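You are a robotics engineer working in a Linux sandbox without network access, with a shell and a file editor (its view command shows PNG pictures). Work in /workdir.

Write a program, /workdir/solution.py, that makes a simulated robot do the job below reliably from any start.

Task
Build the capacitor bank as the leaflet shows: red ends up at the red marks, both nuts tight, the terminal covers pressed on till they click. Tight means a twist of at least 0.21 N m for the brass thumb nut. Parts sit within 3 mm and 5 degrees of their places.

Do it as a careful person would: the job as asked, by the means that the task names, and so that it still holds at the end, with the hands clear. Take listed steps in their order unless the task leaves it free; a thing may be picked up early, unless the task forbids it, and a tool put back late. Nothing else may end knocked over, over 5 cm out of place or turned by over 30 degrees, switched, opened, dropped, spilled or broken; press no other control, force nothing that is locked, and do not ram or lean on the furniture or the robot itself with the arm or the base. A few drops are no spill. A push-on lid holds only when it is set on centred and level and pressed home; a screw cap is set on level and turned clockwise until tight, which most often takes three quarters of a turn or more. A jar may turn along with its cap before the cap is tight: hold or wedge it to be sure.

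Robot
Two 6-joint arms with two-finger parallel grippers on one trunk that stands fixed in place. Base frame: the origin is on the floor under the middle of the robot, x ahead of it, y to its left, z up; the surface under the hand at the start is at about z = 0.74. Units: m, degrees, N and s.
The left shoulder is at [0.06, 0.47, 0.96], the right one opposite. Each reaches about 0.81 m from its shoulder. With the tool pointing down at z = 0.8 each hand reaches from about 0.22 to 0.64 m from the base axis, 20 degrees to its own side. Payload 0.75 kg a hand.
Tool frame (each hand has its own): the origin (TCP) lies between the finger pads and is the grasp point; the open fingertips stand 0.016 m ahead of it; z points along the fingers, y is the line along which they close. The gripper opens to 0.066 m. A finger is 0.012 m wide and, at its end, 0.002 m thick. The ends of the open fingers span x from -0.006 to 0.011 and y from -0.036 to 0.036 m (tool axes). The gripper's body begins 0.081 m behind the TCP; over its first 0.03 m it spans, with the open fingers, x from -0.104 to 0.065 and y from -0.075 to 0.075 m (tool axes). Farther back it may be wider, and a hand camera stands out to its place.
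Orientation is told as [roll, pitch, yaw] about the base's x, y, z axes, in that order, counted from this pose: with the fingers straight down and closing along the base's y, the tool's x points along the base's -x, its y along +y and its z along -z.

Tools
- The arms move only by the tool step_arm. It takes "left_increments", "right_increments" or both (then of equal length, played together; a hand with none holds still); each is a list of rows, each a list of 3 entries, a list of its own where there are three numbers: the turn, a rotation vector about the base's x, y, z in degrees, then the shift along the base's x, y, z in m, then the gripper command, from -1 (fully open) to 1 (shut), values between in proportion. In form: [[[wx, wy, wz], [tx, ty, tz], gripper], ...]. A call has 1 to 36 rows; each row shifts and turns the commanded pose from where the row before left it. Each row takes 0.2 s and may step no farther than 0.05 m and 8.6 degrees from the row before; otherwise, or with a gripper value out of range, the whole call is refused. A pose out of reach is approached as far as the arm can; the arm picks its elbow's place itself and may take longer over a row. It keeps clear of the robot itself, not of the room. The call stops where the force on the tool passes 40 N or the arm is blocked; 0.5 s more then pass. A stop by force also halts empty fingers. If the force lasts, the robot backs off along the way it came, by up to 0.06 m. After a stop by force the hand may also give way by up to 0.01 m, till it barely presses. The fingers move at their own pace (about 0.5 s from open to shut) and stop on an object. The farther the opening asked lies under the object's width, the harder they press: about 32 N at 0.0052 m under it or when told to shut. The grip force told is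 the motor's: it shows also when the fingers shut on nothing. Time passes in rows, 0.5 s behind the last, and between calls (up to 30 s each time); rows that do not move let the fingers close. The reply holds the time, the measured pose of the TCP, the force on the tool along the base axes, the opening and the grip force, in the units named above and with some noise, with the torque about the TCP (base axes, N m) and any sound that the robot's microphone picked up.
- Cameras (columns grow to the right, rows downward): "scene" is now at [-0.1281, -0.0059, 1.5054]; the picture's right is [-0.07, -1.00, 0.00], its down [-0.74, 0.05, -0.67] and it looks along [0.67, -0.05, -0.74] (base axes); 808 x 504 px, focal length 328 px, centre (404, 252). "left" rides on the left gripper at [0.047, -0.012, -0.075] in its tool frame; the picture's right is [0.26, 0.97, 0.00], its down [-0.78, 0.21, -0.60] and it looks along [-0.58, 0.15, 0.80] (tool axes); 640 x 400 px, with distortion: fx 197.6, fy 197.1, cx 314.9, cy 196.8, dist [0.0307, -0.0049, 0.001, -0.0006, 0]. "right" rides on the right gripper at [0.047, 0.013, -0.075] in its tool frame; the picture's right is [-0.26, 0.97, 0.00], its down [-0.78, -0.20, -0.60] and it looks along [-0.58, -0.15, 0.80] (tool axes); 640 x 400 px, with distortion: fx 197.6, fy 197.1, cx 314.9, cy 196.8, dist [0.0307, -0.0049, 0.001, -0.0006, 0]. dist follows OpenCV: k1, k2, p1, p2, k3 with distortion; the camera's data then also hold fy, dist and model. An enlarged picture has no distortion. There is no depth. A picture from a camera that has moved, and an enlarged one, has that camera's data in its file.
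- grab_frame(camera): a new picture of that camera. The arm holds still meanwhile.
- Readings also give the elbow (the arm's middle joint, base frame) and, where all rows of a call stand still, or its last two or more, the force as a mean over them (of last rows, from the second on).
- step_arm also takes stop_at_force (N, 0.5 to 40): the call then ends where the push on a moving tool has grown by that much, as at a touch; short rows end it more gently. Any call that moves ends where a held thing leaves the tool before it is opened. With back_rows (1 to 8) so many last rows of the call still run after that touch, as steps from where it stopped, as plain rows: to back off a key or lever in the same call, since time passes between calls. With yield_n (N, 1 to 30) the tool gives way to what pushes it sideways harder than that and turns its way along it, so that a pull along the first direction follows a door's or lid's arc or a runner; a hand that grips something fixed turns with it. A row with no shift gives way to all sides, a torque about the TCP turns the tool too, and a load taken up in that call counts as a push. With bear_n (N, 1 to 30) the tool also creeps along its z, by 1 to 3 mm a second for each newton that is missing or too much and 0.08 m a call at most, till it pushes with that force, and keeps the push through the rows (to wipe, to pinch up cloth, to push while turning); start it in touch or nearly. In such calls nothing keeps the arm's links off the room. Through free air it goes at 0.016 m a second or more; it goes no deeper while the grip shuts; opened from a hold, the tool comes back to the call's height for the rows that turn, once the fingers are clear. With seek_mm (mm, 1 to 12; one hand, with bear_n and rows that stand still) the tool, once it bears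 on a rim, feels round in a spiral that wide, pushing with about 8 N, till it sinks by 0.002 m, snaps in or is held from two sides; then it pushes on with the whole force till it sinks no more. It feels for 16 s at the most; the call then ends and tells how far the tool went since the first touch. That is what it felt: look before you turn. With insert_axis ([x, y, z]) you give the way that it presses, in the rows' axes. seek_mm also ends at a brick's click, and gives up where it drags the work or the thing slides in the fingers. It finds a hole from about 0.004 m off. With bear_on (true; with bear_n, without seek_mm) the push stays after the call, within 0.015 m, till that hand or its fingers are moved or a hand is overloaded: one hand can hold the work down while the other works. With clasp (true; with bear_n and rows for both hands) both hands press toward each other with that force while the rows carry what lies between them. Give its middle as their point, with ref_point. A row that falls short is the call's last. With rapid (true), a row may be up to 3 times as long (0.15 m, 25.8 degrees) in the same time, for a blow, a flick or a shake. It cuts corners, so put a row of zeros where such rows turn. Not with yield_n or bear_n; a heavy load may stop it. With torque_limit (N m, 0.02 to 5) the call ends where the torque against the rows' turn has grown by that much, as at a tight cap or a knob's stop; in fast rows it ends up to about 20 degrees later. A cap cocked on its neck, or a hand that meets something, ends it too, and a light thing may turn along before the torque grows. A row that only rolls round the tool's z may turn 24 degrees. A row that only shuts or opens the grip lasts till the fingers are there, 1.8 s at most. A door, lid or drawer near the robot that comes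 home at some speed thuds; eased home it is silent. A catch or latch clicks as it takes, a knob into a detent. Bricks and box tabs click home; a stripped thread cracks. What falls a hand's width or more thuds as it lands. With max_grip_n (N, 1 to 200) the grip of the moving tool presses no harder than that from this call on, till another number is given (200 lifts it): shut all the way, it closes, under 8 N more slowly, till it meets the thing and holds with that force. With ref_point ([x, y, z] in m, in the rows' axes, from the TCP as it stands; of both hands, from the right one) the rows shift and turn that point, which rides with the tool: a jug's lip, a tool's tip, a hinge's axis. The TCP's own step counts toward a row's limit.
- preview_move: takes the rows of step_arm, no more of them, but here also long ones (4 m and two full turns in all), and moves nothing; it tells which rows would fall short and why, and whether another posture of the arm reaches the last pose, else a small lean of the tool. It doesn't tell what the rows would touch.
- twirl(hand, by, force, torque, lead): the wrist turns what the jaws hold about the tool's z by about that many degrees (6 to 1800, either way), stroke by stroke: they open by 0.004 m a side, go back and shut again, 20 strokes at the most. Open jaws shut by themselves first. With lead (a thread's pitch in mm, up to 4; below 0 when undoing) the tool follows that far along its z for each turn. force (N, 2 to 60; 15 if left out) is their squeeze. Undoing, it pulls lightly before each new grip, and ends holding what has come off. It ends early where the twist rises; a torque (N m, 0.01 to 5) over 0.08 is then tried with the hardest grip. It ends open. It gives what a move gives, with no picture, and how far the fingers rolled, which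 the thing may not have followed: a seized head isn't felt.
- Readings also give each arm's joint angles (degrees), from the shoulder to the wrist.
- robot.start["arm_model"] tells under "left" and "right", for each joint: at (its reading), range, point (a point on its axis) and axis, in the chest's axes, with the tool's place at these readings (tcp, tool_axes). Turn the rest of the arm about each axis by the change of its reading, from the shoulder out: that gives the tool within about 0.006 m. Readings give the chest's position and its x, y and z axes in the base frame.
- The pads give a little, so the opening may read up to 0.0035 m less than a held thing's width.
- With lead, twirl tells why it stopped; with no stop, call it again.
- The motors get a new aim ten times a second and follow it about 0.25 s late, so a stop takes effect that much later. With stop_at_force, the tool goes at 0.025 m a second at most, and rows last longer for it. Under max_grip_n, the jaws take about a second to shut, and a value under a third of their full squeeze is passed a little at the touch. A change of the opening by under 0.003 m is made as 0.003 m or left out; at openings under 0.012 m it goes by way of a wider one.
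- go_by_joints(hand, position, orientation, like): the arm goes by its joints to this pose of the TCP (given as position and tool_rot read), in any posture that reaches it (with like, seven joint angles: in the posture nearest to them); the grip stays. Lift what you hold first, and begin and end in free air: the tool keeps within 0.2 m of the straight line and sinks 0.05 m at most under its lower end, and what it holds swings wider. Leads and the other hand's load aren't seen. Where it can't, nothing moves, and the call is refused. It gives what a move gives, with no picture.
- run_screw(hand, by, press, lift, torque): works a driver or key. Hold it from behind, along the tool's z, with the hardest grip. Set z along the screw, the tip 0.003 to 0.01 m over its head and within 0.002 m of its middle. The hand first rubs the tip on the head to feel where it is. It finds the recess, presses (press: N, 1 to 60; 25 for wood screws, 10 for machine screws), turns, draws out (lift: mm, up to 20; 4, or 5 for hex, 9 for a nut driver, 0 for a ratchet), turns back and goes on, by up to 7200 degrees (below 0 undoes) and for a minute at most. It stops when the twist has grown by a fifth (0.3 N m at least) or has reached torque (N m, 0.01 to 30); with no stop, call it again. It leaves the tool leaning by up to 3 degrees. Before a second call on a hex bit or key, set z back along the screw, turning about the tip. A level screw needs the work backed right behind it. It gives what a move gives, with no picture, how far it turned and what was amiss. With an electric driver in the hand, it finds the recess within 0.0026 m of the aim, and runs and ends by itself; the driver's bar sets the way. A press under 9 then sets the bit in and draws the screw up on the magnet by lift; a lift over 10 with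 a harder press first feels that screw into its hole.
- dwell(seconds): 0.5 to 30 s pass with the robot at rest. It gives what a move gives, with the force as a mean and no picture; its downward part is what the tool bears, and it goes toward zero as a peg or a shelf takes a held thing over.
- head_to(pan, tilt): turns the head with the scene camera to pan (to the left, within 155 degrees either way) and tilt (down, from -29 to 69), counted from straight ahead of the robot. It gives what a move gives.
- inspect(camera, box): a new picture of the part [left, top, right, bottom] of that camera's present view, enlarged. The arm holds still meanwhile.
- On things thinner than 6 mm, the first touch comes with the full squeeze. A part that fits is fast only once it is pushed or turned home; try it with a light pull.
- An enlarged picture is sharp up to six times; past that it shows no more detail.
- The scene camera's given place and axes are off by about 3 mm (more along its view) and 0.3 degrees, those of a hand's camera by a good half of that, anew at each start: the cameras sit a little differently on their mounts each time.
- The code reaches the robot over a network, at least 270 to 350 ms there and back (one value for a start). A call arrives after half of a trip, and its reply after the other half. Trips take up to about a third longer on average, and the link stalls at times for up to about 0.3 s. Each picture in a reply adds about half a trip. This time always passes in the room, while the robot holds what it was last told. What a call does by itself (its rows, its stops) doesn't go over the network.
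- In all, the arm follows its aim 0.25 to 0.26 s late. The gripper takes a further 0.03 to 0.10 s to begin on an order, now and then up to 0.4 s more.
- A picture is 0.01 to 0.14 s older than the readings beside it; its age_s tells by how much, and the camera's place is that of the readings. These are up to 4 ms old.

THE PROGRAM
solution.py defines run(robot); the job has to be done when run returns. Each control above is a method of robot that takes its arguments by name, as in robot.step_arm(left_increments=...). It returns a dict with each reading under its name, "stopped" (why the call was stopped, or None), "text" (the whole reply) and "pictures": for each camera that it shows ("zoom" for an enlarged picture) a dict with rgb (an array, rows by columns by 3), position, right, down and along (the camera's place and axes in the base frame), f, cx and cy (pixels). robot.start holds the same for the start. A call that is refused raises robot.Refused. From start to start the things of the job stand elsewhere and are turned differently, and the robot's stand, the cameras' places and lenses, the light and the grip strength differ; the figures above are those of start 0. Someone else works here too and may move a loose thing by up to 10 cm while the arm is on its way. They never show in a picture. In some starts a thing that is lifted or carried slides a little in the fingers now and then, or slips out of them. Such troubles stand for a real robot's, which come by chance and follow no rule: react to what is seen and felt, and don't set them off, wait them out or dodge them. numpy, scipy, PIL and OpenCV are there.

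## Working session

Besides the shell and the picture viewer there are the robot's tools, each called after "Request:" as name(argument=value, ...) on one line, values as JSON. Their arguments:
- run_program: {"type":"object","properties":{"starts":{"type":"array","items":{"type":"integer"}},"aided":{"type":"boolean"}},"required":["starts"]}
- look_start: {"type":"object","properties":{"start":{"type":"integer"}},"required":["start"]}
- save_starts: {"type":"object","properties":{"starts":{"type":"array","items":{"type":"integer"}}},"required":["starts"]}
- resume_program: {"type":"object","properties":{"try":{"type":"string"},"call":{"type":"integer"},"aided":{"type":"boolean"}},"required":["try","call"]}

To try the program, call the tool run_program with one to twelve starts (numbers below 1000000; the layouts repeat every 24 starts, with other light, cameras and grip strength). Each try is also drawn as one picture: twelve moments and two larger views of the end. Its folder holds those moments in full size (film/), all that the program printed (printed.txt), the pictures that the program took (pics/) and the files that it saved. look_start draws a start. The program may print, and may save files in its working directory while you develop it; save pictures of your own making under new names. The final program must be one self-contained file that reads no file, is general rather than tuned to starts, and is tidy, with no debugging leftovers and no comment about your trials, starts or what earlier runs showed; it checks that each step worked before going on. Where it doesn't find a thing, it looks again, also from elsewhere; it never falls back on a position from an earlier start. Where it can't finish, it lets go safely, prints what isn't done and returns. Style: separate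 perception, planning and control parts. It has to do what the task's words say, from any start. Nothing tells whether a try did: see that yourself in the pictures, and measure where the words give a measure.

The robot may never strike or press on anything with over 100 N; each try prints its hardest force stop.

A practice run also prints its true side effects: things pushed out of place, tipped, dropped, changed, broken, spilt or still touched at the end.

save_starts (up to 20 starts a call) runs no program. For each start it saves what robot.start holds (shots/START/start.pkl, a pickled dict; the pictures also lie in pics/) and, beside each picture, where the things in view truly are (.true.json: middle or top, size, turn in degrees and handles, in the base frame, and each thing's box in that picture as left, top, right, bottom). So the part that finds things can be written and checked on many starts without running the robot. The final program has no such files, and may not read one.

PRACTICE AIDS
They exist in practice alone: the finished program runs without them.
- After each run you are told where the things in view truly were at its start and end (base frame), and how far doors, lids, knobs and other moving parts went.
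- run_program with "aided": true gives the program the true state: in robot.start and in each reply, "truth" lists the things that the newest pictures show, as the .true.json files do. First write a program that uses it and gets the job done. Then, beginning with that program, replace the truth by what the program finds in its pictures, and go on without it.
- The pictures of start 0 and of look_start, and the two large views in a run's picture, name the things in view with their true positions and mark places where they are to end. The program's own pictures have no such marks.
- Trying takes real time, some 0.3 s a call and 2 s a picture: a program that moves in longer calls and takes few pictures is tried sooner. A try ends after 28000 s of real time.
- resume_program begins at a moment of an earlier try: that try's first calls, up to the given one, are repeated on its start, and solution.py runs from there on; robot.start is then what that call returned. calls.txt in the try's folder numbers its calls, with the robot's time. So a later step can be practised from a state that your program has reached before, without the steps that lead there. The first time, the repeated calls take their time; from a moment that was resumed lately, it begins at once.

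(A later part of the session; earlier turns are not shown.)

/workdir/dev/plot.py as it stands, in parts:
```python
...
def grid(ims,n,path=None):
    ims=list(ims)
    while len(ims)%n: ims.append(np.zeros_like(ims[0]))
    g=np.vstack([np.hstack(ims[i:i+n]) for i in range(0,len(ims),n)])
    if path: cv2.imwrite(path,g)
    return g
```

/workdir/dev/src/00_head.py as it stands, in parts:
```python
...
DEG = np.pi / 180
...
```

```bash
cd /workdir; cat dev/src/20_vision.py dev/src/40_arm.py
```

```text
# ======================================================================================
# Perception: fitting shapes to pictures
# ======================================================================================

class Body:
    """A thing with a shape and a believed pose in the base frame."""

    def __init__(self, shape, T, kind=""):
        self.shape, self.T, self.kind = shape, T, kind

    @property
    def p(self):
        return self.T[:3, 3]

    @property
    def axis(self):
        return self.T[:3, 2]


def tints(rgb):
    """The colour qualities of white-balanced pixels (0 to 1), in the order of their numbers."""
    r, g, b = rgb[..., 0], rgb[..., 1], rgb[..., 2]
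    warm = np.minimum(r, g)
    low, high = np.minimum(warm, b), np.maximum(np.maximum(r, g), b)
    scale = 1 / (high + 0.06)
    light = 0.45 * np.log(high + 0.04)
    return np.stack([0.45 * np.log(low + 0.04), -light,
                     np.maximum((r - np.maximum(g, b)) * scale - 0.15, 0),
                     np.maximum((b - np.maximum(r, g)) * scale, 0),
                     np.maximum((g - np.maximum(r, b)) * scale, 0) * 2,
                     np.maximum((warm - b - 2 * np.maximum(g - r, 0)) * scale, 0) * 1.2,
                     light], -1)


class View:
    """A picture. Its camera sits at mount in the frame T, which is the hand for a hand's camera."""

    def __init__(self, picture, T, mount, white=(1, 1, 1)):
        self.rgb = picture["rgb"].astype(np.float32) / (255 * np.array(white, np.float32))
        self.focal = np.array([picture["f"], picture.get("fy", picture["f"])])
        self.centre = np.array([picture["cx"], picture["cy"]]) - 0.5
        self.bend = picture.get("dist")
        self.T, self.mount = T, mount
        self.screens = []   # bodies that only hide others

    @property
    def camera(self):
        return self.T @ self.mount

    def project(self, points):
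        """Pixels of points; those behind or far beside the camera come out far off the picture."""
        local = carry(inverse(self.camera), points)
        flat = local[..., :2] / np.maximum(local[..., 2:], 1e-4)
        if self.bend is not None:
            k1, k2, p1, p2, _ = self.bend
            a, b = flat[..., 0], flat[..., 1]
            square = np.minimum(a * a + b * b, 5.0)
            flat = flat * (1 + k1 * square + k2 * square ** 2)[..., None] + np.stack(
                [2 * p1 * a * b + p2 * (square + 2 * a * a), p1 * (square + 2 * b * b) + 2 * p2 * a * b], -1
            ) * (square < 5.0)[..., None]
        return np.where(local[..., 2:] > 1e-3, flat * self.focal + self.centre, -1e4)

    def rays(self, pixels):
        flat = (np.array(pixels, float) - self.centre) / self.focal
        if self.bend is not None:
            flat = cv2.undistortPoints(flat.reshape(-1, 1, 2), np.eye(3), np.array(self.bend)).reshape(flat.shape)
        return unit(np.concatenate([flat, np.ones_like(flat[..., :1])], -1) @ self.camera[:3, :3].T)

    def on_level(self, pixels, z):
        rays, eye = self.rays(pixels), self.camera[:3, 3]
        return eye + rays * (z - eye[2]) / rays[..., 2:]

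    def inside(self, pixels, border=3):
        return ((pixels > border) & (pixels < np.array(self.rgb.shape[1::-1]) - 1 - border)).all(-1)

    def sample(self, pixels):
        pixels = pixels.astype(np.float32)
        return cv2.remap(self.rgb, pixels[..., 0], pixels[..., 1], cv2.INTER_LINEAR, borderMode=cv2.BORDER_REPLICATE)

    def hidden(self, points, bodies):
        covered = np.zeros(len(points), bool)
        for body in list(bodies) + self.screens:
            back = inverse(body.T)
            open_ones = np.flatnonzero(~covered)
            start = carry(back, points[open_ones])
            ray = carry(back, self.camera[:3, 3]) - start
            for solid in body.shape.solids:
                covered[open_ones[solid.blocks(start, ray)]] = True
        return covered


class Trace:
    """The edges of some bodies that should show in a view."""

    def __init__(self, view, bodies, others=()):
        self.view, self.bodies = view, bodies
        eye = view.camera[:3, 3]
        rows = [body.shape.outline(carry(inverse(body.T), eye)) for body in bodies]
        self.owner = np.repeat(np.arange(len(bodies)), [len(r) for r in rows])
        self.rows = np.vstack(rows)
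        self.update()
        self.keep(view.inside(self.pixels) & (self.weight > 0.02))
        lifted = self.points + 0.5 * MM * (self.world[:, 3] + unit(eye - self.points))
        self.keep(~view.hidden(lifted, list(bodies) + [b for b in others if b not in bodies]))

    def keep(self, chosen):
        self.rows, self.owner = self.rows[chosen], self.owner[chosen]
        self.update()

    def update(self):
        """Projects the edges anew from the present poses."""
        poses = np.array([body.T for body in self.bodies])[self.owner]
        self.world = np.einsum("nij,nkj->nki", poses[:, :3, :3], self.rows[:, :12].reshape(-1, 4, 3))
        self.points = self.world[:, 0] + poses[:, :3, 3]
        self.tint = self.rows[:, 12].astype(int)
        self.pixels = self.view.project(self.points)
        along, inward = (self.view.project(self.points + 1e-4 * self.world[:, k]) - self.pixels for k in (1, 2))
        self.normal = unit(along[:, ::-1] * (1, -1))
        self.normal *= np.where((self.normal * inward).sum(1) < 0, -1, 1)[:, None]
        self.weight = np.minimum(np.linalg.norm(along, axis=1) / 1e-4 * self.rows[:, 13] / 5, 1.5)

    def motion(self, thing):
        """How the pixels move with a twist of a body or of the view (rows by 2 by 6)."""
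        camera = self.view.camera
        local = carry(inverse(camera), self.points)
        per_shift = (camera[:3, :2].T[None] - (local[:, :2] / local[:, 2:])[:, :, None] * camera[:3, 2]) \
            * (self.view.focal[0] / local[:, 2])[:, None, None]
        rates = np.concatenate([per_shift, np.cross((self.points - thing.T[:3, 3])[:, None], per_shift)], 2)
        if thing is self.view:
            return -rates
        return rates * np.array([body is thing for body in self.bodies])[self.owner][:, None, None]

    def match(self, reach):
        """Looks for each edge along its normal. Gives the offsets in pixels and how sure each is (0 to 1)."""
        if not len(self.rows):
            return np.zeros(0), np.zeros(0)
        stride = 0.5 if reach < 5 else 1.0
        pad, near = int(2 / stride), int(1 / stride)
        steps = np.arange(-round(reach / stride) - pad, round(reach / stride) + pad + 1) * stride
        line = self.pixels[:, None] + steps[:, None] * self.normal[:, None]
        aside = 1.1 * (self.normal[:, ::-1] * (1, -1))[:, None]
        colours = sum(self.view.sample(line + k * aside) for k in (-1, 0, 1)) / 3
        quality = np.take_along_axis(tints(colours), self.tint[:, None, None], 2)[..., 0]
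        count, span = len(steps) - 2 * pad, int(np.ceil(1.5 / stride))

        def change(values, offset, width):
            return values[:, pad + offset + width:][:, :count] - values[:, pad + offset - width:][:, :count]

        rise = change(quality, 0, span)
        rise = np.where((self.tint == STEEL)[:, None], np.abs(rise), rise)
        before, here, after = (np.linalg.norm(change(colours, k, near), axis=2) for k in (-1, 0, 1))
        sure = np.clip((rise - 0.02) / 0.13, 0, 1) * ((here >= before) & (here >= after) & (here > 0.025))
        offsets = steps[pad:-pad]
        best = np.argmax(sure * (1 + np.clip(rise, 0, 0.6)) * np.exp(-(offsets / reach) ** 2), 1)
        before, here, after, sure = (a[np.arange(len(best)), best] for a in (before, here, after, sure))
        fine = 0.5 * (before - after) / np.minimum(before - 2 * here + after, -1e-6)
        return offsets[best] + stride * np.clip(fine, -0.5, 0.5), sure

    def support(self, body=None, tolerance=1.2):
        """The share of the edges that the picture bears out, and how much edge is in sight."""
        offsets, sure = self.match(2.5)
        weight = self.weight * np.array([body in (None, b) for b in self.bodies])[self.owner]
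        seen = (np.abs(offsets) < tolerance) * np.minimum(2 * sure, 1)
        return float(weight @ seen / max(weight.sum(), 1e-6)), float(weight.sum())


def refine(views, bodies, free, others=(), reaches=(6, 3, 2), priors=None):
    """Moves the free things ({view or body: slack}) till the bodies' edges lie on those in the pictures.

    The slack counts from the pose in priors, or else from the present one. Gives the traces and, for each free
    thing, the covariance of its twist.
    """
    origin = {thing: (priors or {}).get(thing, thing.T) for thing in free}
    ends = np.cumsum([0] + [basis.shape[1] for basis in free.values()])
    part = {thing: slice(a, b) for thing, a, b in zip(free, ends, ends[1:])}
    x = np.concatenate([np.linalg.lstsq(basis, twist_between(origin[thing], thing.T), rcond=None)[0]
                        for thing, basis in free.items()])
    for number, reach in enumerate(reaches):
        if number in (0, len(reaches) - 1):
            traces = [Trace(view, bodies, others) for view in views]
        for _ in range(2):
            rates, offsets, weights = [], [], []
            for trace in traces:
                offset, sure = trace.match(reach)
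                rates.append(np.hstack([np.einsum("ni,nij->nj", trace.normal, trace.motion(thing)) @ basis
                                        for thing, basis in free.items()]))
                offsets.append(offset)
                weights.append(sure * trace.weight / 0.45 ** 2)
            rates, offsets, weights = np.vstack(rates), np.concatenate(offsets), np.concatenate(weights)
            step = np.zeros(len(x))
            for width in np.array([0.6, 0.4, 0.25, 0.25]) * reach:
                robust = weights / (1 + ((offsets - rates @ step) / width) ** 2) ** 2
                firmness = rates.T @ (rates * robust[:, None]) + np.eye(len(x))
                step = np.linalg.solve(firmness, rates.T @ (robust * offsets) - x)
            x = x + step
            for thing, basis in free.items():
                thing.T = nudged(origin[thing], basis @ x[part[thing]])
            for trace in traces:
                trace.update()
    spread = np.linalg.inv(firmness)
    return traces, {thing: basis @ spread[part[thing], part[thing]] @ basis.T for thing, basis in free.items()}


def edge_distances(view, window, keys, shrink):
    """For each key (tint * 8 + direction): the distance from each pixel of the window to such an edge."""
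    (left, top), (right, bottom) = window
    patch = cv2.resize(view.rgb[top:bottom, left:right], None, fx=1 / shrink, fy=1 / shrink,
                       interpolation=cv2.INTER_AREA)
    qualities = tints(cv2.GaussianBlur(patch, (0, 0), 0.8))
    maps = np.zeros((len(keys),) + patch.shape[:2], np.float32)
    for tint in set(keys // 8):
        dx, dy = (cv2.Sobel(qualities[..., tint] * 1000, cv2.CV_32F, a, 1 - a) for a in (1, 0))
        rows, columns = np.nonzero(cv2.Canny(dx.astype(np.int16), dy.astype(np.int16), 200, 330, L2gradient=True))
        heading = np.arctan2(dy[rows, columns], dx[rows, columns])
        for index in np.flatnonzero(keys // 8 == tint):
            agree = np.cos(heading - keys[index] % 8 * np.pi / 4)
            chosen = (np.abs(agree) if tint == STEEL else agree) > 0.78
            clear = np.ones(patch.shape[:2], np.uint8)
            clear[rows[chosen], columns[chosen]] = 0
            maps[index] = np.minimum(cv2.distanceTransform(clear, cv2.DIST_L2, 3), 100) * shrink
    return maps


def search(view, bodies, thing, basis, others=(), count=1200):
    """Moves one thing (the view or a body), within its slack, to where the edges fit best."""
    trace = Trace(view, bodies, others)
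    if len(trace.rows) < 8:
        return
    dice = np.random.default_rng(0)
    if len(trace.rows) > 220:
        trace.keep(dice.choice(len(trace.rows), 220, replace=False, p=trace.weight / trace.weight.sum()))
        trace.weight = np.ones(220)
    rates = trace.motion(thing) @ basis
    metric = np.einsum("nij,nik->jk", rates, rates) / len(rates)
    spread = np.sqrt(np.trace(metric))
    if spread < 1.5:
        return
    limit = np.array(view.rgb.shape[1::-1])
    window = np.clip([trace.pixels.min(0) - 3 * spread - 8, trace.pixels.max(0) + 3 * spread + 8], 0, limit).astype(int)
    direction = np.round(np.arctan2(trace.normal[:, 1], trace.normal[:, 0]) / (np.pi / 4)).astype(int) % 8
    keys, layer = np.unique(trace.tint * 8 + direction, return_inverse=True)
    shrink = 2 if np.prod(window[1] - window[0]) > 90000 else 1
    maps = edge_distances(view, window, keys, shrink)
    weight = trace.weight / trace.weight.sum()
    flat_rates = rates.reshape(-1, basis.shape[1]).T.astype(np.float32) / shrink
    base = ((trace.pixels - window[0] + 0.5) / shrink).astype(np.float32)

    def cost(tries, cap):
        at = (base + (tries.astype(np.float32) @ flat_rates).reshape(len(tries), -1, 2)).astype(np.int32)
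        far = maps[layer, at[..., 1].clip(0, maps.shape[1] - 1), at[..., 0].clip(0, maps.shape[2] - 1)]
        return np.minimum(far / cap, 1) @ weight + 0.004 * (tries ** 2).sum(1)

    tries = dice.normal(size=(count, basis.shape[1])) * dice.uniform(0.3, 1.6, (count, 1))
    for cap in np.geomspace(max(0.7 * spread, 3.0), 2.5, 7):
        best = tries[np.argsort(cost(tries, cap))[:24]]
        stride = np.linalg.cholesky(np.linalg.inv(np.eye(len(metric)) * 4 + metric / (0.25 * cap) ** 2))
        steps = dice.normal(size=(count // 2, len(metric))) * dice.uniform(0.3, 1.5, (count // 2, 1))
        tries = np.vstack([best, best[dice.integers(24, size=count // 2)] + steps @ stride.T])
    thing.T = nudged(thing.T, basis @ tries[np.argmin(cost(tries, 2.5))])


def locate(view, bodies, thing, basis, others=(), also=None):
    """Searches for the pose of one thing and refines it, along with the things in also ({thing: slack})."""
    priors = {thing: thing.T}
    search(view, bodies, thing, basis, others)
    (trace,), spreads = refine([view], bodies, {thing: basis, **(also or {})}, others, priors=priors)
    return trace, spreads[thing]


# ======================================================================================
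# Planning: the arm's kinematics and how it truly stands
# ======================================================================================

def about(axis, a):
    c, s = np.cos(a), np.sin(a)
    i, j = (axis + 1) % 3, (axis + 2) % 3
    R = np.eye(3)
    R[i, i], R[i, j], R[j, i], R[j, j] = c, -s, s, c
    return R


class Chain:
    """The six joints of an arm: waist, shoulder, elbow, forearm roll, wrist pitch, wrist roll."""

    UPPER, BENT, FORE, HAND = np.hypot(0.0596, 0.3), np.arctan2(0.0596, 0.3), 0.3, 0.1998
    TOOL = about(1, np.pi / 2)
    LOW = np.array([-150, -95, 2, -168, 3, -168]) * DEG
    HIGH = np.array([150, 70, 170, 168, 124, 168]) * DEG

    def __init__(self, shoulder):
        self.shoulder = np.array(shoulder, float)

    def unfold(self, q):
        """The tool's pose, the elbow, the wrist and the joints' axes."""
        waist = about(2, q[0])
        elbow = self.shoulder + self.UPPER * (waist @ about(1, q[1] + self.BENT))[:, 2]
        forearm = waist @ about(1, q[1] + q[2] - np.pi / 2)
        wrist = elbow + self.FORE * forearm[:, 0]
        pitched = forearm @ about(0, q[3]) @ about(1, q[4])
        T = pose(wrist + self.HAND * pitched[:, 0], pitched @ about(0, q[5]) @ self.TOOL)
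        return T, elbow, wrist, np.array([Z, waist[:, 1], waist[:, 1], forearm[:, 0], pitched[:, 1], pitched[:, 0]])

    def pose(self, q):
        return self.unfold(q)[0]

    def rates(self, q):
        """The tool's twist for a unit turn of each joint, as columns."""
        T, elbow, wrist, axes = self.unfold(q)
        pivots = np.array([self.shoulder, self.shoulder, elbow, wrist, wrist, wrist])
        return np.vstack([np.cross(axes, T[:3, 3] - pivots).T, axes.T])

    def joints(self, T):
        """The joint angles for a pose; out of reach, those of the arm stretched toward it."""
        way = T[:3, 3] - self.HAND * T[:3, 2] - self.shoulder
        bend = np.arccos(np.clip((way @ way - self.UPPER ** 2 - self.FORE ** 2) / (2 * self.UPPER * self.FORE), -1, 1))
        tilt = np.arctan2(size(way[:2]), way[2]) \
            - np.arctan2(self.FORE * np.sin(bend), self.UPPER + self.FORE * np.cos(bend))
        waist = np.arctan2(way[1], way[0])
        M = (about(2, waist) @ about(1, tilt + bend - np.pi / 2)).T @ T[:3, :3] @ self.TOOL.T
        return np.array([waist, tilt - self.BENT, bend + self.BENT, np.arctan2(M[1, 0], -M[2, 0]),
                         np.arccos(np.clip(M[0, 0], -1, 1)), np.arctan2(M[0, 1], M[0, 2])])

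    def ease(self, q):
        """How far the joints are from their ends, from a straight elbow and from a straight wrist."""
        return min((q - self.LOW).min(), (self.HIGH - q).min(), q[2] - self.BENT - 12 * DEG, q[4] - 14 * DEG)


class Calibration:
    """What the pictures have taught about an arm: the errors of its joints, its camera's mount and its stand."""

    SPREAD = np.r_[np.array([1.0, 0.6, 0.7, 2.5, 1.8, 2.2]) * DEG, [1.7 * MM] * 3, [0.2 * DEG] * 3,
                   np.array([9, 7, 5]) * MM, [0.4 * DEG] * 3]
    DRIFT = np.r_[[0] * 3, [0.06 * DEG] * 3, [0] * 6, [0.4 * MM] * 3, [0] * 3]   # in 0.1 m of travel

    def __init__(self, chain, mount):
        self.chain, self.given_mount = chain, mount
        self.errors, self.doubt = np.zeros(18), np.diag(self.SPREAD ** 2)

    @property
    def stand(self):
        return shifted(turned(np.eye(4), turn(self.errors[15:]), self.chain.shoulder), self.errors[12:15])

    @property
    def mount(self):
        return pose(self.errors[6:9], turn(self.errors[9:12])) @ self.given_mount

    def pose(self, q):
        """Where the tool truly is at these joint readings."""
        return self.stand @ self.chain.pose(q + self.errors[:6])

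    def joints(self, T):
        return self.chain.joints(inverse(self.stand) @ T) - self.errors[:6]

    def rates(self, q):
        T, stand = self.pose(q), np.eye(6)
        stand[:3, 3:] = np.cross(np.eye(3), T[:3, 3] - self.chain.shoulder).T
        return np.hstack([self.chain.rates(q + self.errors[:6]), np.kron(np.eye(2), T[:3, :3]), stand])

    def slack(self, q):
        rates = self.rates(q)
        return np.linalg.cholesky(rates @ self.doubt @ rates.T + covariance(slack(0.4, 0.15)))

    def travel(self, distance):
        self.doubt += np.diag(self.DRIFT ** 2) * min(distance / 0.1, 1.5)

    def learn(self, q, camera, doubt):
        """Takes in a sighting: the camera's true pose at these readings, and the covariance of the tool's twist."""
        before = self.errors.copy()
        for _ in range(3):
            rates = self.rates(q)
            gain = self.doubt @ rates.T @ np.linalg.inv(rates @ self.doubt @ rates.T + doubt)
            miss = twist_between(self.pose(q), camera @ inverse(self.mount))
            self.errors = before + gain @ (miss + rates @ (self.errors - before))
        self.doubt = self.doubt - gain @ rates @ self.doubt
```

```bash
cd /workdir; cat dev/src/60_control.py dev/hook.py dev/mock.py dev/exp4.py dev/tools.py dev/plot.py
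```

```text
# ======================================================================================
# Control: moving the arms and taking pictures
# ======================================================================================

def camera_pose(picture):
    axes = np.array([picture["right"], picture["down"], picture["along"]]).T
    return pose(picture["position"], Rotation.from_matrix(axes).as_matrix())


def read_pose(reply, side):
    tilt = Rotation.from_euler("xyz", reply[side + "_tool_rot"], degrees=True).as_matrix()
    return pose(reply[side + "_position"], tilt @ np.diag([-1.0, 1, -1]))


def grip_command(opening):
    return float(np.clip((0.0325 - opening) / 0.0335, -1, 1))


class Arm:
    """One arm. Friction keeps each joint up to its play behind its command, so commands lead by that much."""

    PLAY = np.array([0.22, 1.3, 0.38, 0.22, 0.35, 0.25]) * DEG

    def __init__(self, rig, side):
        start = rig.robot.start
        self.rig, self.side = rig, side
        self.chain = Chain(np.array(start["chest position"]) + (0.06, 0.47 if side == "left" else -0.47, 0))
        self.calibration = Calibration(self.chain, inverse(read_pose(start, side)) @ camera_pose(start["pictures"][side]))
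        self.q = self.chain.joints(read_pose(start, side))
        self.command, self.grip = self.q.copy(), -1.0
        self.load, self.hold = None, None   # the body in the hand and its pose in the tool's frame
        self.take(start)

    @property
    def T(self):
        return self.calibration.pose(self.q)

    def take(self, reply):
        before, self.q = self.chain.pose(self.q), self.chain.joints(read_pose(reply, self.side))
        self.calibration.travel(size(twist_between(before, self.chain.pose(self.q)) * np.repeat([1, 0.2], 3)))
        self.opening, self.force = reply[self.side + "_grip_width"], np.array(reply[self.side + "_force"])
        self.torque = np.array(reply[self.side + "_ft_torque"])
        if self.load:
            self.load.T = self.T @ self.hold

    def send(self, commands, pace=0.03, rest=0, **options):
        """Plays joint commands one after the other, at most pace metres a row. Gives the last reply."""
        rows, last = [], self.chain.pose(self.command)
        for goal in commands:
            way, shares = goal - self.command, np.linspace(0, 1, 9)
            twists = np.array([self.chain.rates(self.command + share * way) @ way for share in shares])
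            count = int(max(np.linalg.norm(twists[:, :3], axis=1).max() / pace, np.abs(way).max() / 0.2,
                            np.linalg.norm(twists[:, 3:], axis=1).max() / min(pace * 4, 0.135))) + 1
            for share in np.arange(1, count + 1) / count:
                T = self.chain.pose(self.command + share * way)
                step, last = twist_between(last, T), T
                rows.append([(step[3:] / DEG).tolist(), step[:3].tolist(), self.grip])
            self.command = goal.copy()
        rows += [[[0, 0, 0], [0, 0, 0], self.grip]] * rest
        for first in range(0, len(rows), 36):
            reply = self.rig.call("step_arm", **{self.side + "_increments": rows[first:first + 36]}, **options)
            if reply["stopped"]:
                self.command = self.q.copy()
                break
        return reply

    def follow(self, postures, pace=0.03, rest=0, free=True, **options):
        """Moves through postures. In free air, the end tells how far the commands lead."""
        commands, start, lead = [], self.q, self.command - self.q
        last = start
        for q in postures:
            wanted = self.PLAY * np.sign(q - last) * (np.abs(q - last) > 0.03 * DEG)
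            if np.abs(wanted - lead).max() > 0.6 * DEG:
                commands.append(last + wanted)
            commands.append(q + wanted)
            last, lead = q, wanted
        reply = self.send(commands, pace, rest, **options)
        if free and not reply["stopped"]:
            moved = np.abs(self.q - start)
            trust = np.clip(moved / (0.2 * DEG), 0, 0.5) + np.clip(moved.max() / (10 * DEG), 0, 0.5)
            seen = self.command - self.q
            seen = np.where(lead != 0, seen + trust * (lead - seen), seen)
            self.command = self.q + np.clip(seen, -1.4 * self.PLAY, 1.4 * self.PLAY)
        return reply

    def line(self, goal, start=None):
        """Postures along the straight way to a pose."""
        start = self.T if start is None else start
        way = twist_between(start, goal)
        count = int(max(size(way[:3]) / 0.02, size(way[3:]) / 0.2)) + 1
        return [self.calibration.joints(nudged(start, way * k / count)) for k in range(1, count + 1)]

    def set_opening(self, opening, **options):
        self.grip = grip_command(opening)
        return self.follow([self.q], free=False, **options)


class Rig:
    """The robot: its two arms and its cameras."""

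    def __init__(self, robot):
        self.robot = robot
        self.left, self.right = Arm(self, "left"), Arm(self, "right")
        self.arms = (self.left, self.right)

    def call(self, name, **arguments):
        reply = getattr(self.robot, name)(**arguments)
        if "left_position" in reply:
            for arm in self.arms:
                arm.take(reply)
        return reply
# ---------------- development harness (never in the final program) ----------------
import pickle, time, traceback, sys, base64, zlib
np.set_printoptions(precision=2,suppress=True,linewidth=200)
class Logged:
    def __init__(s,robot):
        s.robot=robot; s.start=robot.start; s.Refused=robot.Refused; s.n=0; s.f=open('log.pkl','wb'); s.t0=time.time(); s.t=0
        pickle.dump(('start',{},robot.start),s.f)
    def __getattr__(s,name):
        if name.startswith('__'): raise AttributeError(name)
        def call(**k):
            s.n+=1
            r=getattr(s.robot,name)(**k); s.t=r.get('t',s.t)
            rr=dict(r)
            if rr.get('pictures'): rr['pictures']={c:{**p,'rgb':cv2.imencode('.jpg',p['rgb'],[1,97,cv2.IMWRITE_JPEG_SAMPLING_FACTOR,cv2.IMWRITE_JPEG_SAMPLING_FACTOR_444])[1]} for c,p in rr['pictures'].items()}
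            pickle.dump((name,k,rr),s.f); s.f.flush()
            extra=[l for l in r.get('text','').split('\n') if not l.startswith(('left_','right_','chest','head pan','t:','taken','left joints','right joints')) and l.strip()] if name not in('grab_frame','inspect') else []
            if extra or r.get('stopped'): note('  !',name,r.get('stopped'),extra)
            return r
        return call
ROBOT=None; NOTES=open('notes.txt','w')
def note(*a):
    print(f'[{ROBOT.n if ROBOT else 0}]',*a,file=NOTES,flush=True)
def tw(t): return np.round(np.r_[t[:3]*1e3,t[3:]/DEG],1)
def overlay(tr,name,crop=False):
    v=tr.view; im=(255*np.clip(v.rgb,0,1)[:,:,::-1]**0.8).astype(np.uint8).copy()
    if len(tr.rows):
        off,sure=tr.match(2.5)
        for p,n,a,s in zip(tr.pixels,tr.normal,off,sure):
            c=(0,255,0) if s>0.2 and abs(a)<1.2 else (255,0,255); t=n[::-1]*(1,-1)*1.5
            cv2.line(im,tuple(np.round((p-t)*8).astype(int).tolist()),tuple(np.round((p+t)*8).astype(int).tolist()),c,1,cv2.LINE_AA,3)
    cv2.imwrite(f'o{ROBOT.n:04d}_{name}.jpg',im)
import pickle, sys, os, runpy, numpy as np
from scipy.spatial.transform import Rotation as Rot
class Mock:
    class Refused(Exception): pass
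    def __init__(s,st):
        s.start=pickle.load(open(f'/workdir/shots/{st}/start.pkl','rb')); s.r={k:v for k,v in s.start.items() if k!='pictures'}; s.r['stopped']=None
    def step_arm(s,**k):
        for h in('left','right'):
            rows=k.get(h+'_increments')
            if rows is None: continue
            assert 1<=len(rows)<=36
            for w,t,g in rows:
                assert np.linalg.norm(w)<=8.6 and np.linalg.norm(t)<=0.05 and -1<=g<=1,(w,t,g)
                s.r[h+'_position']=list(np.array(s.r[h+'_position'])+t)
                s.r[h+'_tool_rot']=list((Rot.from_rotvec(w,degrees=True)*Rot.from_euler('xyz',s.r[h+'_tool_rot'],degrees=True)).as_euler('xyz',degrees=True))
                s.r[h+'_grip_width']=0.033-0.033*g
        return dict(s.r,text='')
    def dwell(s,**k): return dict(s.r,text='')
    twirl=dwell
    def grab_frame(s,camera): return dict(pictures={camera:s.start['pictures'][camera]},text='',stopped=None)
    def inspect(s,camera,box): return dict(pictures={'zoom':s.start['pictures'][camera]},text='',stopped=None)
os.makedirs('/tmp/mock',exist_ok=True); os.chdir('/tmp/mock')
runpy.run_path('/workdir/solution.py')['run'](Mock(int(sys.argv[1]) if len(sys.argv)>1 else 0))
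def E(*a): return Rotation.from_euler('xyz',a,degrees=True).as_matrix()@np.diag([-1.,1,-1])
def run(robot):
    global ROBOT; ROBOT=robot=Logged(robot); rig=Rig(robot)
    for arm,y in((rig.left,0.42),(rig.right,-0.5)):
        arm.follow([arm.calibration.joints(pose([0.2,y*1.25,1.1],E(0,0,0)))],pace=0.045); note(arm.side,arm.T[:3,3],arm.q/DEG)
    p=rig.call('grab_frame',camera='scene')['pictures']['scene']; v=View(p,camera_pose(p),np.eye(4))
    px=v.project(np.array([[x,y,z] for x in(0.2,0.78) for y in(-0.64,0.4) for z in(0.74,0.8)])); lo=np.maximum(px.min(0),0).astype(int); hi=px.max(0)
    note(lo,hi)
    for top in range(lo[1],int(hi[1]),126):
        for left in range(lo[0],int(hi[0]),202):
            rig.call('inspect',camera='scene',box=[int(left),int(top),int(left+202),int(top+126)])
    arm=rig.right; rng=np.random.default_rng(0)
    for i in range(8):
        lean=rng.uniform(0,25); T=pose([0.46,rng.uniform(-0.25,-0.15)+lean*0.005,0.92],turn(X*lean*DEG)@E(0,0,90))
        if arm.chain.ease(arm.calibration.joints(T))<0: continue
        arm.follow([arm.calibration.joints(shifted(T,[0,-0.02,0.04]))]); note('far',tw(twist_between(arm.T,shifted(T,[0,-0.02,0.04]))))
        rest=[0,3][i%2]
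        for k in range(5):
            arm.follow(arm.line(T),rest=rest); note('  it',rest,tw(twist_between(arm.T,T)),(arm.command-arm.q)/DEG)
        arm.follow([arm.q],free=False); note('  still',tw(twist_between(arm.T,T)))
        T=shifted(T,[0,0,-0.012]); arm.follow(arm.line(T),pace=0.004,rest=rest); note('  down',tw(twist_between(arm.T,T)))
import pickle, json, sys, glob, time
sys.path.insert(0,'/workdir/dev')
from plot import grid, panel
np.set_printoptions(precision=2,suppress=True,linewidth=200)
def load_log(run): return pickle.load(open(f'/workdir/runs/{run}/log.pkl','rb'))
def cam_pose(p): return pose(p['position'],Rotation.from_matrix(np.array([p['right'],p['down'],p['along']]).T).as_matrix())
def read_pose(r,h): return pose(r[h+'_position'],Rotation.from_euler('xyz',r[h+'_tool_rot'],degrees=True).as_matrix()@np.diag([-1.,1,-1]))
def draw(tr,k=1.0,label='',gamma=0.8,crop=False):
    v=tr.view; im=(255*np.clip(v.rgb,0,1)[:,:,::-1]**gamma).astype(np.uint8); o=np.zeros(2)
    if crop and len(tr.pixels):
        lo=tr.pixels.min(0)-15; hi=tr.pixels.max(0)+15; c=(lo+hi)/2; hw=max((hi-lo)[0],(hi-lo)[1]*1.6)/2; k=320/hw; o=c-[hw,hw/1.6]
    sz=(640,400) if crop else (int(im.shape[1]*k),int(im.shape[0]*k))
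    im=cv2.warpAffine(im,np.array([[k,0,-o[0]*k],[0,k,-o[1]*k]]),sz,flags=cv2.INTER_CUBIC)
    off,sure=tr.match(2.5)
    for p,n,a,s in zip(tr.pixels,tr.normal,off,sure):
        c=(0,255,0) if s>0.2 and abs(a)<1.2 else (255,0,255); q=(p-o)*k; t=n[::-1]*(1,-1)*1.5
        cv2.line(im,tuple(np.round((q-t)*8).astype(int)),tuple(np.round((q+t)*8).astype(int)),c,1,cv2.LINE_AA,3)
    cv2.putText(im,label,(5,im.shape[0]-8),0,0.55,(0,255,255),1,cv2.LINE_AA)
    return im
def truth(start):
    T={}
    for c in ['scene','left','right']:
        for x in json.load(open(f'/workdir/shots/{start}/pics/000_{c}.true.json'))['things']: T[(x['name'],tuple(x['centre']))]=x
    return list(T.values())
import numpy as np, cv2
COL=[(200,0,0),(0,0,220),(0,150,0),(200,0,200),(0,150,200),(80,80,80)]
def panel(series,title='',w=420,h=260,line=True):
    im=np.full((h,w,3),255,np.uint8)
    X=np.concatenate([np.ravel(s[0]) for s in series]); Y=np.concatenate([np.ravel(s[1]) for s in series])
    x0,x1,y0,y1=X.min(),X.max()+1e-9,Y.min(),Y.max()+1e-9
    f=lambda x,y:(int(45+(x-x0)/(x1-x0)*(w-55)),int(h-20-(y-y0)/(y1-y0)*(h-42)))
    for t in np.linspace(0,1,5):
        y=y0+t*(y1-y0); cv2.line(im,f(x0,y),f(x1,y),(225,225,225)); cv2.putText(im,'%.3g'%y,(0,f(x0,y)[1]+4),0,0.35,(0,0,0))
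        x=x0+t*(x1-x0); cv2.putText(im,'%.3g'%x,(f(x,y0)[0]-20,h-4),0,0.35,(0,0,0))
    if y0<0<y1: cv2.line(im,f(x0,0),f(x1,0),(120,120,120))
    for i,(x,y) in enumerate(series):
        P=[f(a,b) for a,b in zip(x,y)]
        for p in P: cv2.circle(im,p,2,COL[i%6],-1)
        if line: cv2.polylines(im,[np.array(P)],False,COL[i%6])
    cv2.putText(im,title,(50,14),0,0.45,(0,0,0))
    return im
def grid(ims,n,path=None):
    ims=list(ims)
    while len(ims)%n: ims.append(np.zeros_like(ims[0]))
    g=np.vstack([np.hstack(ims[i:i+n]) for i in range(0,len(ims),n)])
    if path: cv2.imwrite(path,g)
    return g
```

```bash
cd /workdir; cat dev/build.sh; cat start0/pics/000_scene.true.json 2>/dev/null | head -60; ls start0/pics shots/0/pics; cat runs/008_start6/notes.txt | head -80
```

```text
#!/bin/bash
# build.sh EXPERIMENT.py : development build;  build.sh : final build
cd /workdir/dev
python3 - "$@" <<'P'
import sys,glob
s='\n\n'.join(open(f).read().rstrip()+'\n' for f in sorted(glob.glob('src/*.py')))
if len(sys.argv)>1:
    s+='\n\n'+open('hook.py').read()+'\n'+'\n'.join(open(f).read() for f in sys.argv[1:])
else:
    s=''.join(l for l in s.splitlines(True) if '#DEV' not in l)
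compile(s,'solution.py','exec')
open('/workdir/solution.py','w').write(s)
P
shots/0/pics:
000_left.json
000_left.png
000_left.true.json
000_right.json
000_right.png
000_right.true.json
000_scene.json
000_scene.png
000_scene.true.json

start0/pics:
000_left.json
000_left.png
000_right.json
000_right.png
000_scene.json
000_scene.png
[1] left [0.2  0.53 1.11] [ 24.74 -38.92 114.33  -1.57 104.41  24.66]
[2] right [ 0.2  -0.62  1.11] [-49.01 -27.72 107.82   1.05 100.32 -48.63]
[3] [168  81] [626.17 330.8 ]
[10] far [-0.8  2.   9.1  0.6 -1.5 -0.1]
[11]   it 0 [ 1.   1.3  2.6  0.1  0.3 -0.2] [ 0.22  1.3   0.38 -0.22 -0.35  0.25]
[12]   it 0 [ 1.5  0.7  1.2  0.2 -0.2  0.5] [-0.27  1.38 -0.53  0.31  0.42 -0.02]
[13]   it 0 [ 0.6 -0.3 -0.9  0.  -0.2  0.1] [-0.25  1.31 -0.32  0.21  0.22 -0.35]
[14]   it 0 [-0.9 -0.3 -0.6 -0.1  0.4 -0.4] [-0.22  0.03  0.41 -0.19 -0.27 -0.07]
[15]   it 0 [ 0.4  0.6  0.3  0.1 -0.2  0. ] [ 0.03 -0.02  0.38  0.23  0.26  0.22]
[16]   still [ 0.3  0.1 -1.   0.  -0.2  0. ]
[17]   down [-0.8 -1.2  0.7 -0.3 -0.1  0.2]
[18] far [-2.  -0.3 -6.7 -0.6  0.2 -0.5]
[19]   it 3 [ 2.4 -0.   4.   0.6 -0.   0.1] [ 0.22  1.3   0.38 -0.22 -0.35  0.25]
[20]   it 3 [-0.8 -0.6 -2.5 -0.5  0.   0.1] [-0.16 -1.26 -0.25  0.05  0.27 -0.17]
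[21]   it 3 [ 0.9 -1.2  2.7  0.2  0.1 -0.5] [ 0.09  1.24  0.25 -0.11 -0.17  0.33]
[22]   it 3 [ 0.9 -0.2 -2.2 -0.4  0.   0.2] [-0.19 -1.13 -0.45  0.07  0.34  0.24]
[23]   it 3 [-1.  -0.5  1.8  0.1 -0.1 -0.2] [ 0.21  1.12 -0.25 -0.19 -0.04 -0.18]
[24]   still [-0.7 -0.3  1.6  0.2 -0.1 -0.3]
[25]   down [ 0.6  1.3  1.7  0.  -0.2  0.4]
[26] far [-0.9  0.8  3.2  0.8 -0.3  0.3]
[27]   it 0 [ 1.   1.1  1.1 -0.2  0.4 -0.1] [ 0.22  1.3   0.38  0.22 -0.35 -0.25]
[28]   it 0 [ 0.4 -0.5  1.4  0.1 -0.2 -0.3] [-0.04  1.2  -0.29 -0.05  0.26  0.31]
[29]   it 0 [-1.8 -0.2 -0.7 -0.3  0.4  0.4] [-0.19 -1.25  0.32 -0.19 -0.11  0.15]
[30]   it 0 [ 0.7 -0.3 -0.7 -0.2 -0.2 -0.2] [ 0.24  1.32 -0.37  0.09  0.28 -0.16]
[31]   it 0 [-1.1 -0.2  2.3  0.1  0.2 -0. ] [ 0.21  1.17  0.08 -0.13 -0.24  0.28]
[32]   still [-0.8  0.3  2.6  0.2  0.1  0. ]
[33]   down [ 1.5  0.1  0.6 -0.2 -0.4  0.3]
[34] far [-3.7 -1.7 -5.1 -0.2  0.3 -0.3]
[35]   it 3 [ 1.   0.5  3.2 -0.1  0.1 -0.1] [ 0.22  1.3   0.38 -0.14 -0.35  0.25]
[36]   it 3 [ 0.9  0.9 -0.4  0.5 -0.6  0.2] [-0.    1.24 -0.22 -0.18  0.05  0.09]
[37]   it 3 [ 0.5 -1.  -2.7 -0.4  0.2 -0.1] [-0.03 -1.17  0.33  0.12 -0.28 -0.17]
[38]   it 3 [ 0.1  0.7 -1.4  0.2  0.2  0.3] [-0.27  1.43 -0.51 -0.08  0.36  0.08]
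[39]   it 3 [ 0.5 -0.3  1.1 -0.  -0.3  0.3] [-0.22  1.25 -0.39  0.15 -0.   -0.35]
[40]   still [ 0.7 -0.3  1.5 -0.  -0.2  0. ]
[41]   down [ 1.4  0.5  1.   0.1  0.1 -0.1]
[42] far [ 0.6 -2.2 -0.5  0.2  0.1 -0.6]
[43]   it 0 [ 1.1  1.4  2.3 -0.2 -0.1  0.2] [ 0.22  1.3   0.38  0.22 -0.35  0.25]
[44]   it 0 [ 0.6  0.7  0.7  0.5 -0.3 -0.3] [ 0.21  1.21 -0.23 -0.15  0.1   0.28]
[45]   it 0 [-0.6 -1.2 -2.6 -0.3  0.4  0.3] [-0.28 -1.21  0.39  0.24 -0.23  0.11]
[46]   it 0 [ 1.2  0.9  1.4  0.1 -0.5 -0.2] [-0.18  1.26  0.33  0.1   0.22 -0.12]
[47]   it 0 [-1.6 -3.3 -3.1 -0.2  0.5  0.1] [ 0.13 -1.4   0.01 -0.13 -0.42  0.08]
[48]   still [-2.  -3.7 -3.9 -0.3  0.6  0.1]
[49]   down [-0.4  1.1  2.4 -0.1 -0.2 -0. ]
[50] far [-1.3 -1.  -5.  -0.3  0.2  0.3]
[51]   it 3 [ 2.2  0.4  2.7 -0.  -0.4 -0. ] [ 0.22  1.3   0.38  0.22 -0.35 -0.25]
[52]   it 3 [ 0.4  0.9 -0.4  0.4  0.  -0.1] [-0.06  0.05 -0.34 -0.04  0.22  0.16]
[53]   it 3 [-0.4  1.4  2.5  0.1  0.1 -0.2] [-0.17  1.26  0.24  0.23 -0.2  -0.07]
[54]   it 3 [-0.5 -1.  -4.2 -0.1  0.2 -0.1] [ 0.19 -1.23 -0.16  0.09  0.15  0.2 ]
[55]   it 3 [-0.2  1.1  2.4 -0.3  0.1  0.3] [-0.16  1.36  0.11  0.09 -0.04 -0.16]
[56]   still [-0.6  1.1  0.6 -0.1  0.   0.2]
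[57]   down [ 1.  -1.5 -1.1  0.1  0.  -0.3]
[58] far [ 0.3 -0.8 -0.5 -0.1  0.1 -0.1]
[59]   it 0 [-0.7  0.4 -0.1 -0.1 -0.2  0.3] [ 0.22  1.3   0.38  0.22 -0.35 -0.22]
[60]   it 0 [-0.7  0.7  0.1  0.1  0.2 -0. ] [ 0.24 -1.29  0.38 -0.12 -0.31 -0.24]
[61]   it 0 [ 1.8 -0.2  0.4  0.4 -0.2 -0.2] [ 0.12  0.    0.03  0.31  0.19 -0.31]
[62]   it 0 [-0.1  0.  -0.6 -0.1  0.   0.2] [-0.21  0.08 -0.03  0.21 -0.33 -0.33]
[63]   it 0 [-1.1  0.4 -0.4 -0.2  0.2  0.1] [ 0.12  1.34 -0.42 -0.1   0.44 -0.18]
[64]   still [-1.  -0.1 -1.3 -0.2  0.1  0. ]
[65]   down [-0.4 -1.4  0.8 -0.4 -0.2  0.3]
[66] far [ 0.2  0.7 -0.7  0.2  0.1  0.2]
[67]   it 3 [ 1.7  0.5  2.2  0.   0.  -0.4] [ 0.22  1.3   0.38  0.22 -0.35  0.35]
[68]   it 3 [-1.   1.5 -1.1  0.3 -0.3 -0.3] [-0.15  1.21 -0.12 -0.15 -0.    0.31]
[69]   it 3 [-2.3 -1.9 -3.2 -0.4  0.3 -0. ] [ 0.23 -1.36  0.53  0.17 -0.45  0.25]
[70]   it 3 [-1.6  0.3 -1.4  0.   0.5 -0. ] [ 0.02 -1.26  0.44 -0.09 -0.29  0.02]
[71]   it 3 [ 2.5  0.9  3.5  0.2 -0.8 -0. ] [0.01 1.21 0.24 0.12 0.23 0.05]
[72]   still [ 3.4  1.1  3.4  0.3 -1.  -0.1]
[73]   down [ 0.1  0.9  2.2  0.2  0.  -0.2]
```

View /workdir/start0/pics/000_scene.png

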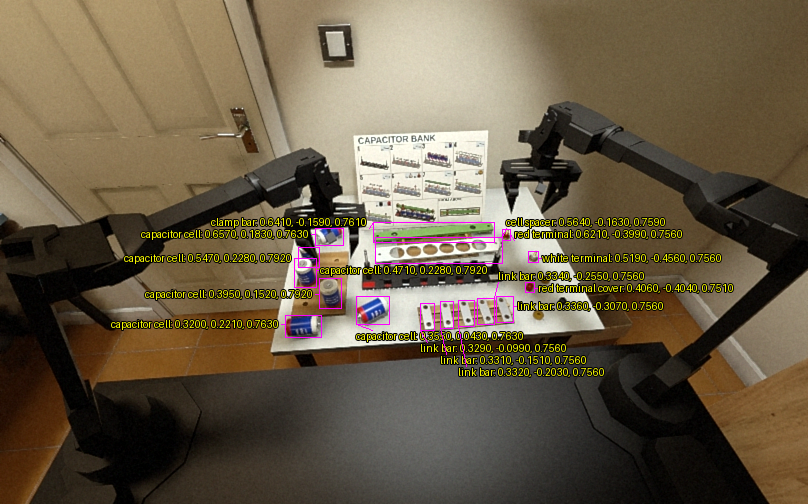

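```bash
cd /workdir/dev; cat > lib.py <<'E'
# loads the current sources plus offline tools
import glob,pickle,json,sys,time
sys.path.insert(0,'/workdir/dev')
for _f in sorted(glob.glob('/workdir/dev/src/*.py')): exec(compile(open(_f).read(),_f,'exec'))
exec(open('/workdir/dev/tools.py').read())
def load(run):
    L=[]; f=open(f'/workdir/runs/{run}/log.pkl','rb')
    while True:
        try: n,k,r=pickle.load(f)
        except Exception: break
        L.append((n,k,r))
    return L
def pic(r,c=None):
    p=r['pictures']; p=dict(p[c] if c else next(iter(p.values())))
    if p['rgb'].ndim<3: p['rgb']=cv2.imdecode(p['rgb'],1)
    return p
def tw(t): return np.round(np.r_[t[:3]*1e3,t[3:]/DEG],1)
E
python3 - <<'E'
exec(open('/workdir/dev/lib.py').read())
L=load('008_start6')
for n,k,r in L[3:10]:
    p=pic(r); print(n,k,{a:(np.round(b,4) if a!='rgb' else b.shape) for a,b in p.items() if not isinstance(b,str)})
T=[pic(r)['rgb'][:,:,::-1] for n,k,r in L if n=='inspect']
grid(T,3,'a.png')
E
```

```text
grab_frame {'camera': 'scene'} {'position': array([-0.14, -0.02,  1.49]), 'right': array([-0.23, -0.97,  0.  ]), 'down': array([-0.84,  0.19, -0.51]), 'along': array([ 0.49, -0.11, -0.86]), 'f': np.float64(349.7), 'cx': np.float64(404.0), 'cy': np.float64(252.0), 'age_s': np.float64(0.027), 'rgb': (504, 808, 3)}
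inspect {'camera': 'scene', 'box': [168, 81, 370, 207]} {'position': array([-0.14, -0.02,  1.49]), 'right': array([-0.23, -0.97,  0.  ]), 'down': array([-0.84,  0.19, -0.51]), 'along': array([ 0.49, -0.11, -0.86]), 'f': np.float64(1399.0), 'cx': np.float64(944.0), 'cy': np.float64(684.0), 'age_s': np.float64(0.029), 'rgb': (504, 808, 3)}
inspect {'camera': 'scene', 'box': [370, 81, 572, 207]} {'position': array([-0.14, -0.02,  1.49]), 'right': array([-0.23, -0.97,  0.  ]), 'down': array([-0.84,  0.19, -0.51]), 'along': array([ 0.49, -0.11, -0.86]), 'f': np.float64(1399.0), 'cx': np.float64(136.0), 'cy': np.float64(684.0), 'age_s': np.float64(0.044), 'rgb': (504, 808, 3)}
inspect {'camera': 'scene', 'box': [572, 81, 774, 207]} {'position': array([-0.14, -0.02,  1.49]), 'right': array([-0.23, -0.97,  0.  ]), 'down': array([-0.84,  0.19, -0.51]), 'along': array([ 0.49, -0.11, -0.86]), 'f': np.float64(1399.0), 'cx': np.float64(-672.0), 'cy': np.float64(684.0), 'age_s': np.float64(0.046), 'rgb': (504, 808, 3)}
inspect {'camera': 'scene', 'box': [168, 207, 370, 333]} {'position': array([-0.14, -0.02,  1.49]), 'right': array([-0.23, -0.97,  0.  ]), 'down': array([-0.84,  0.19, -0.51]), 'along': array([ 0.49, -0.11, -0.86]), 'f': np.float64(1399.0), 'cx': np.float64(944.0), 'cy': np.float64(180.0), 'age_s': np.float64(0.049), 'rgb': (504, 808, 3)}
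inspect {'camera': 'scene', 'box': [370, 207, 572, 333]} {'position': array([-0.14, -0.02,  1.49]), 'right': array([-0.23, -0.97,  0.  ]), 'down': array([-0.84,  0.19, -0.51]), 'along': array([ 0.49, -0.11, -0.86]), 'f': np.float64(1399.0), 'cx': np.float64(136.0), 'cy': np.float64(180.0), 'age_s': np.float64(0.031), 'rgb': (504, 808, 3)}
inspect {'camera': 'scene', 'box': [572, 207, 774, 333]} {'position': array([-0.14, -0.02,  1.49]), 'right': array([-0.23, -0.97,  0.  ]), 'down': array([-0.84,  0.19, -0.51]), 'along': array([ 0.49, -0.11, -0.86]), 'f': np.float64(1399.0), 'cx': np.float64(-672.0), 'cy': np.float64(180.0), 'age_s': np.float64(0.033), 'rgb': (504, 808, 3)}
```

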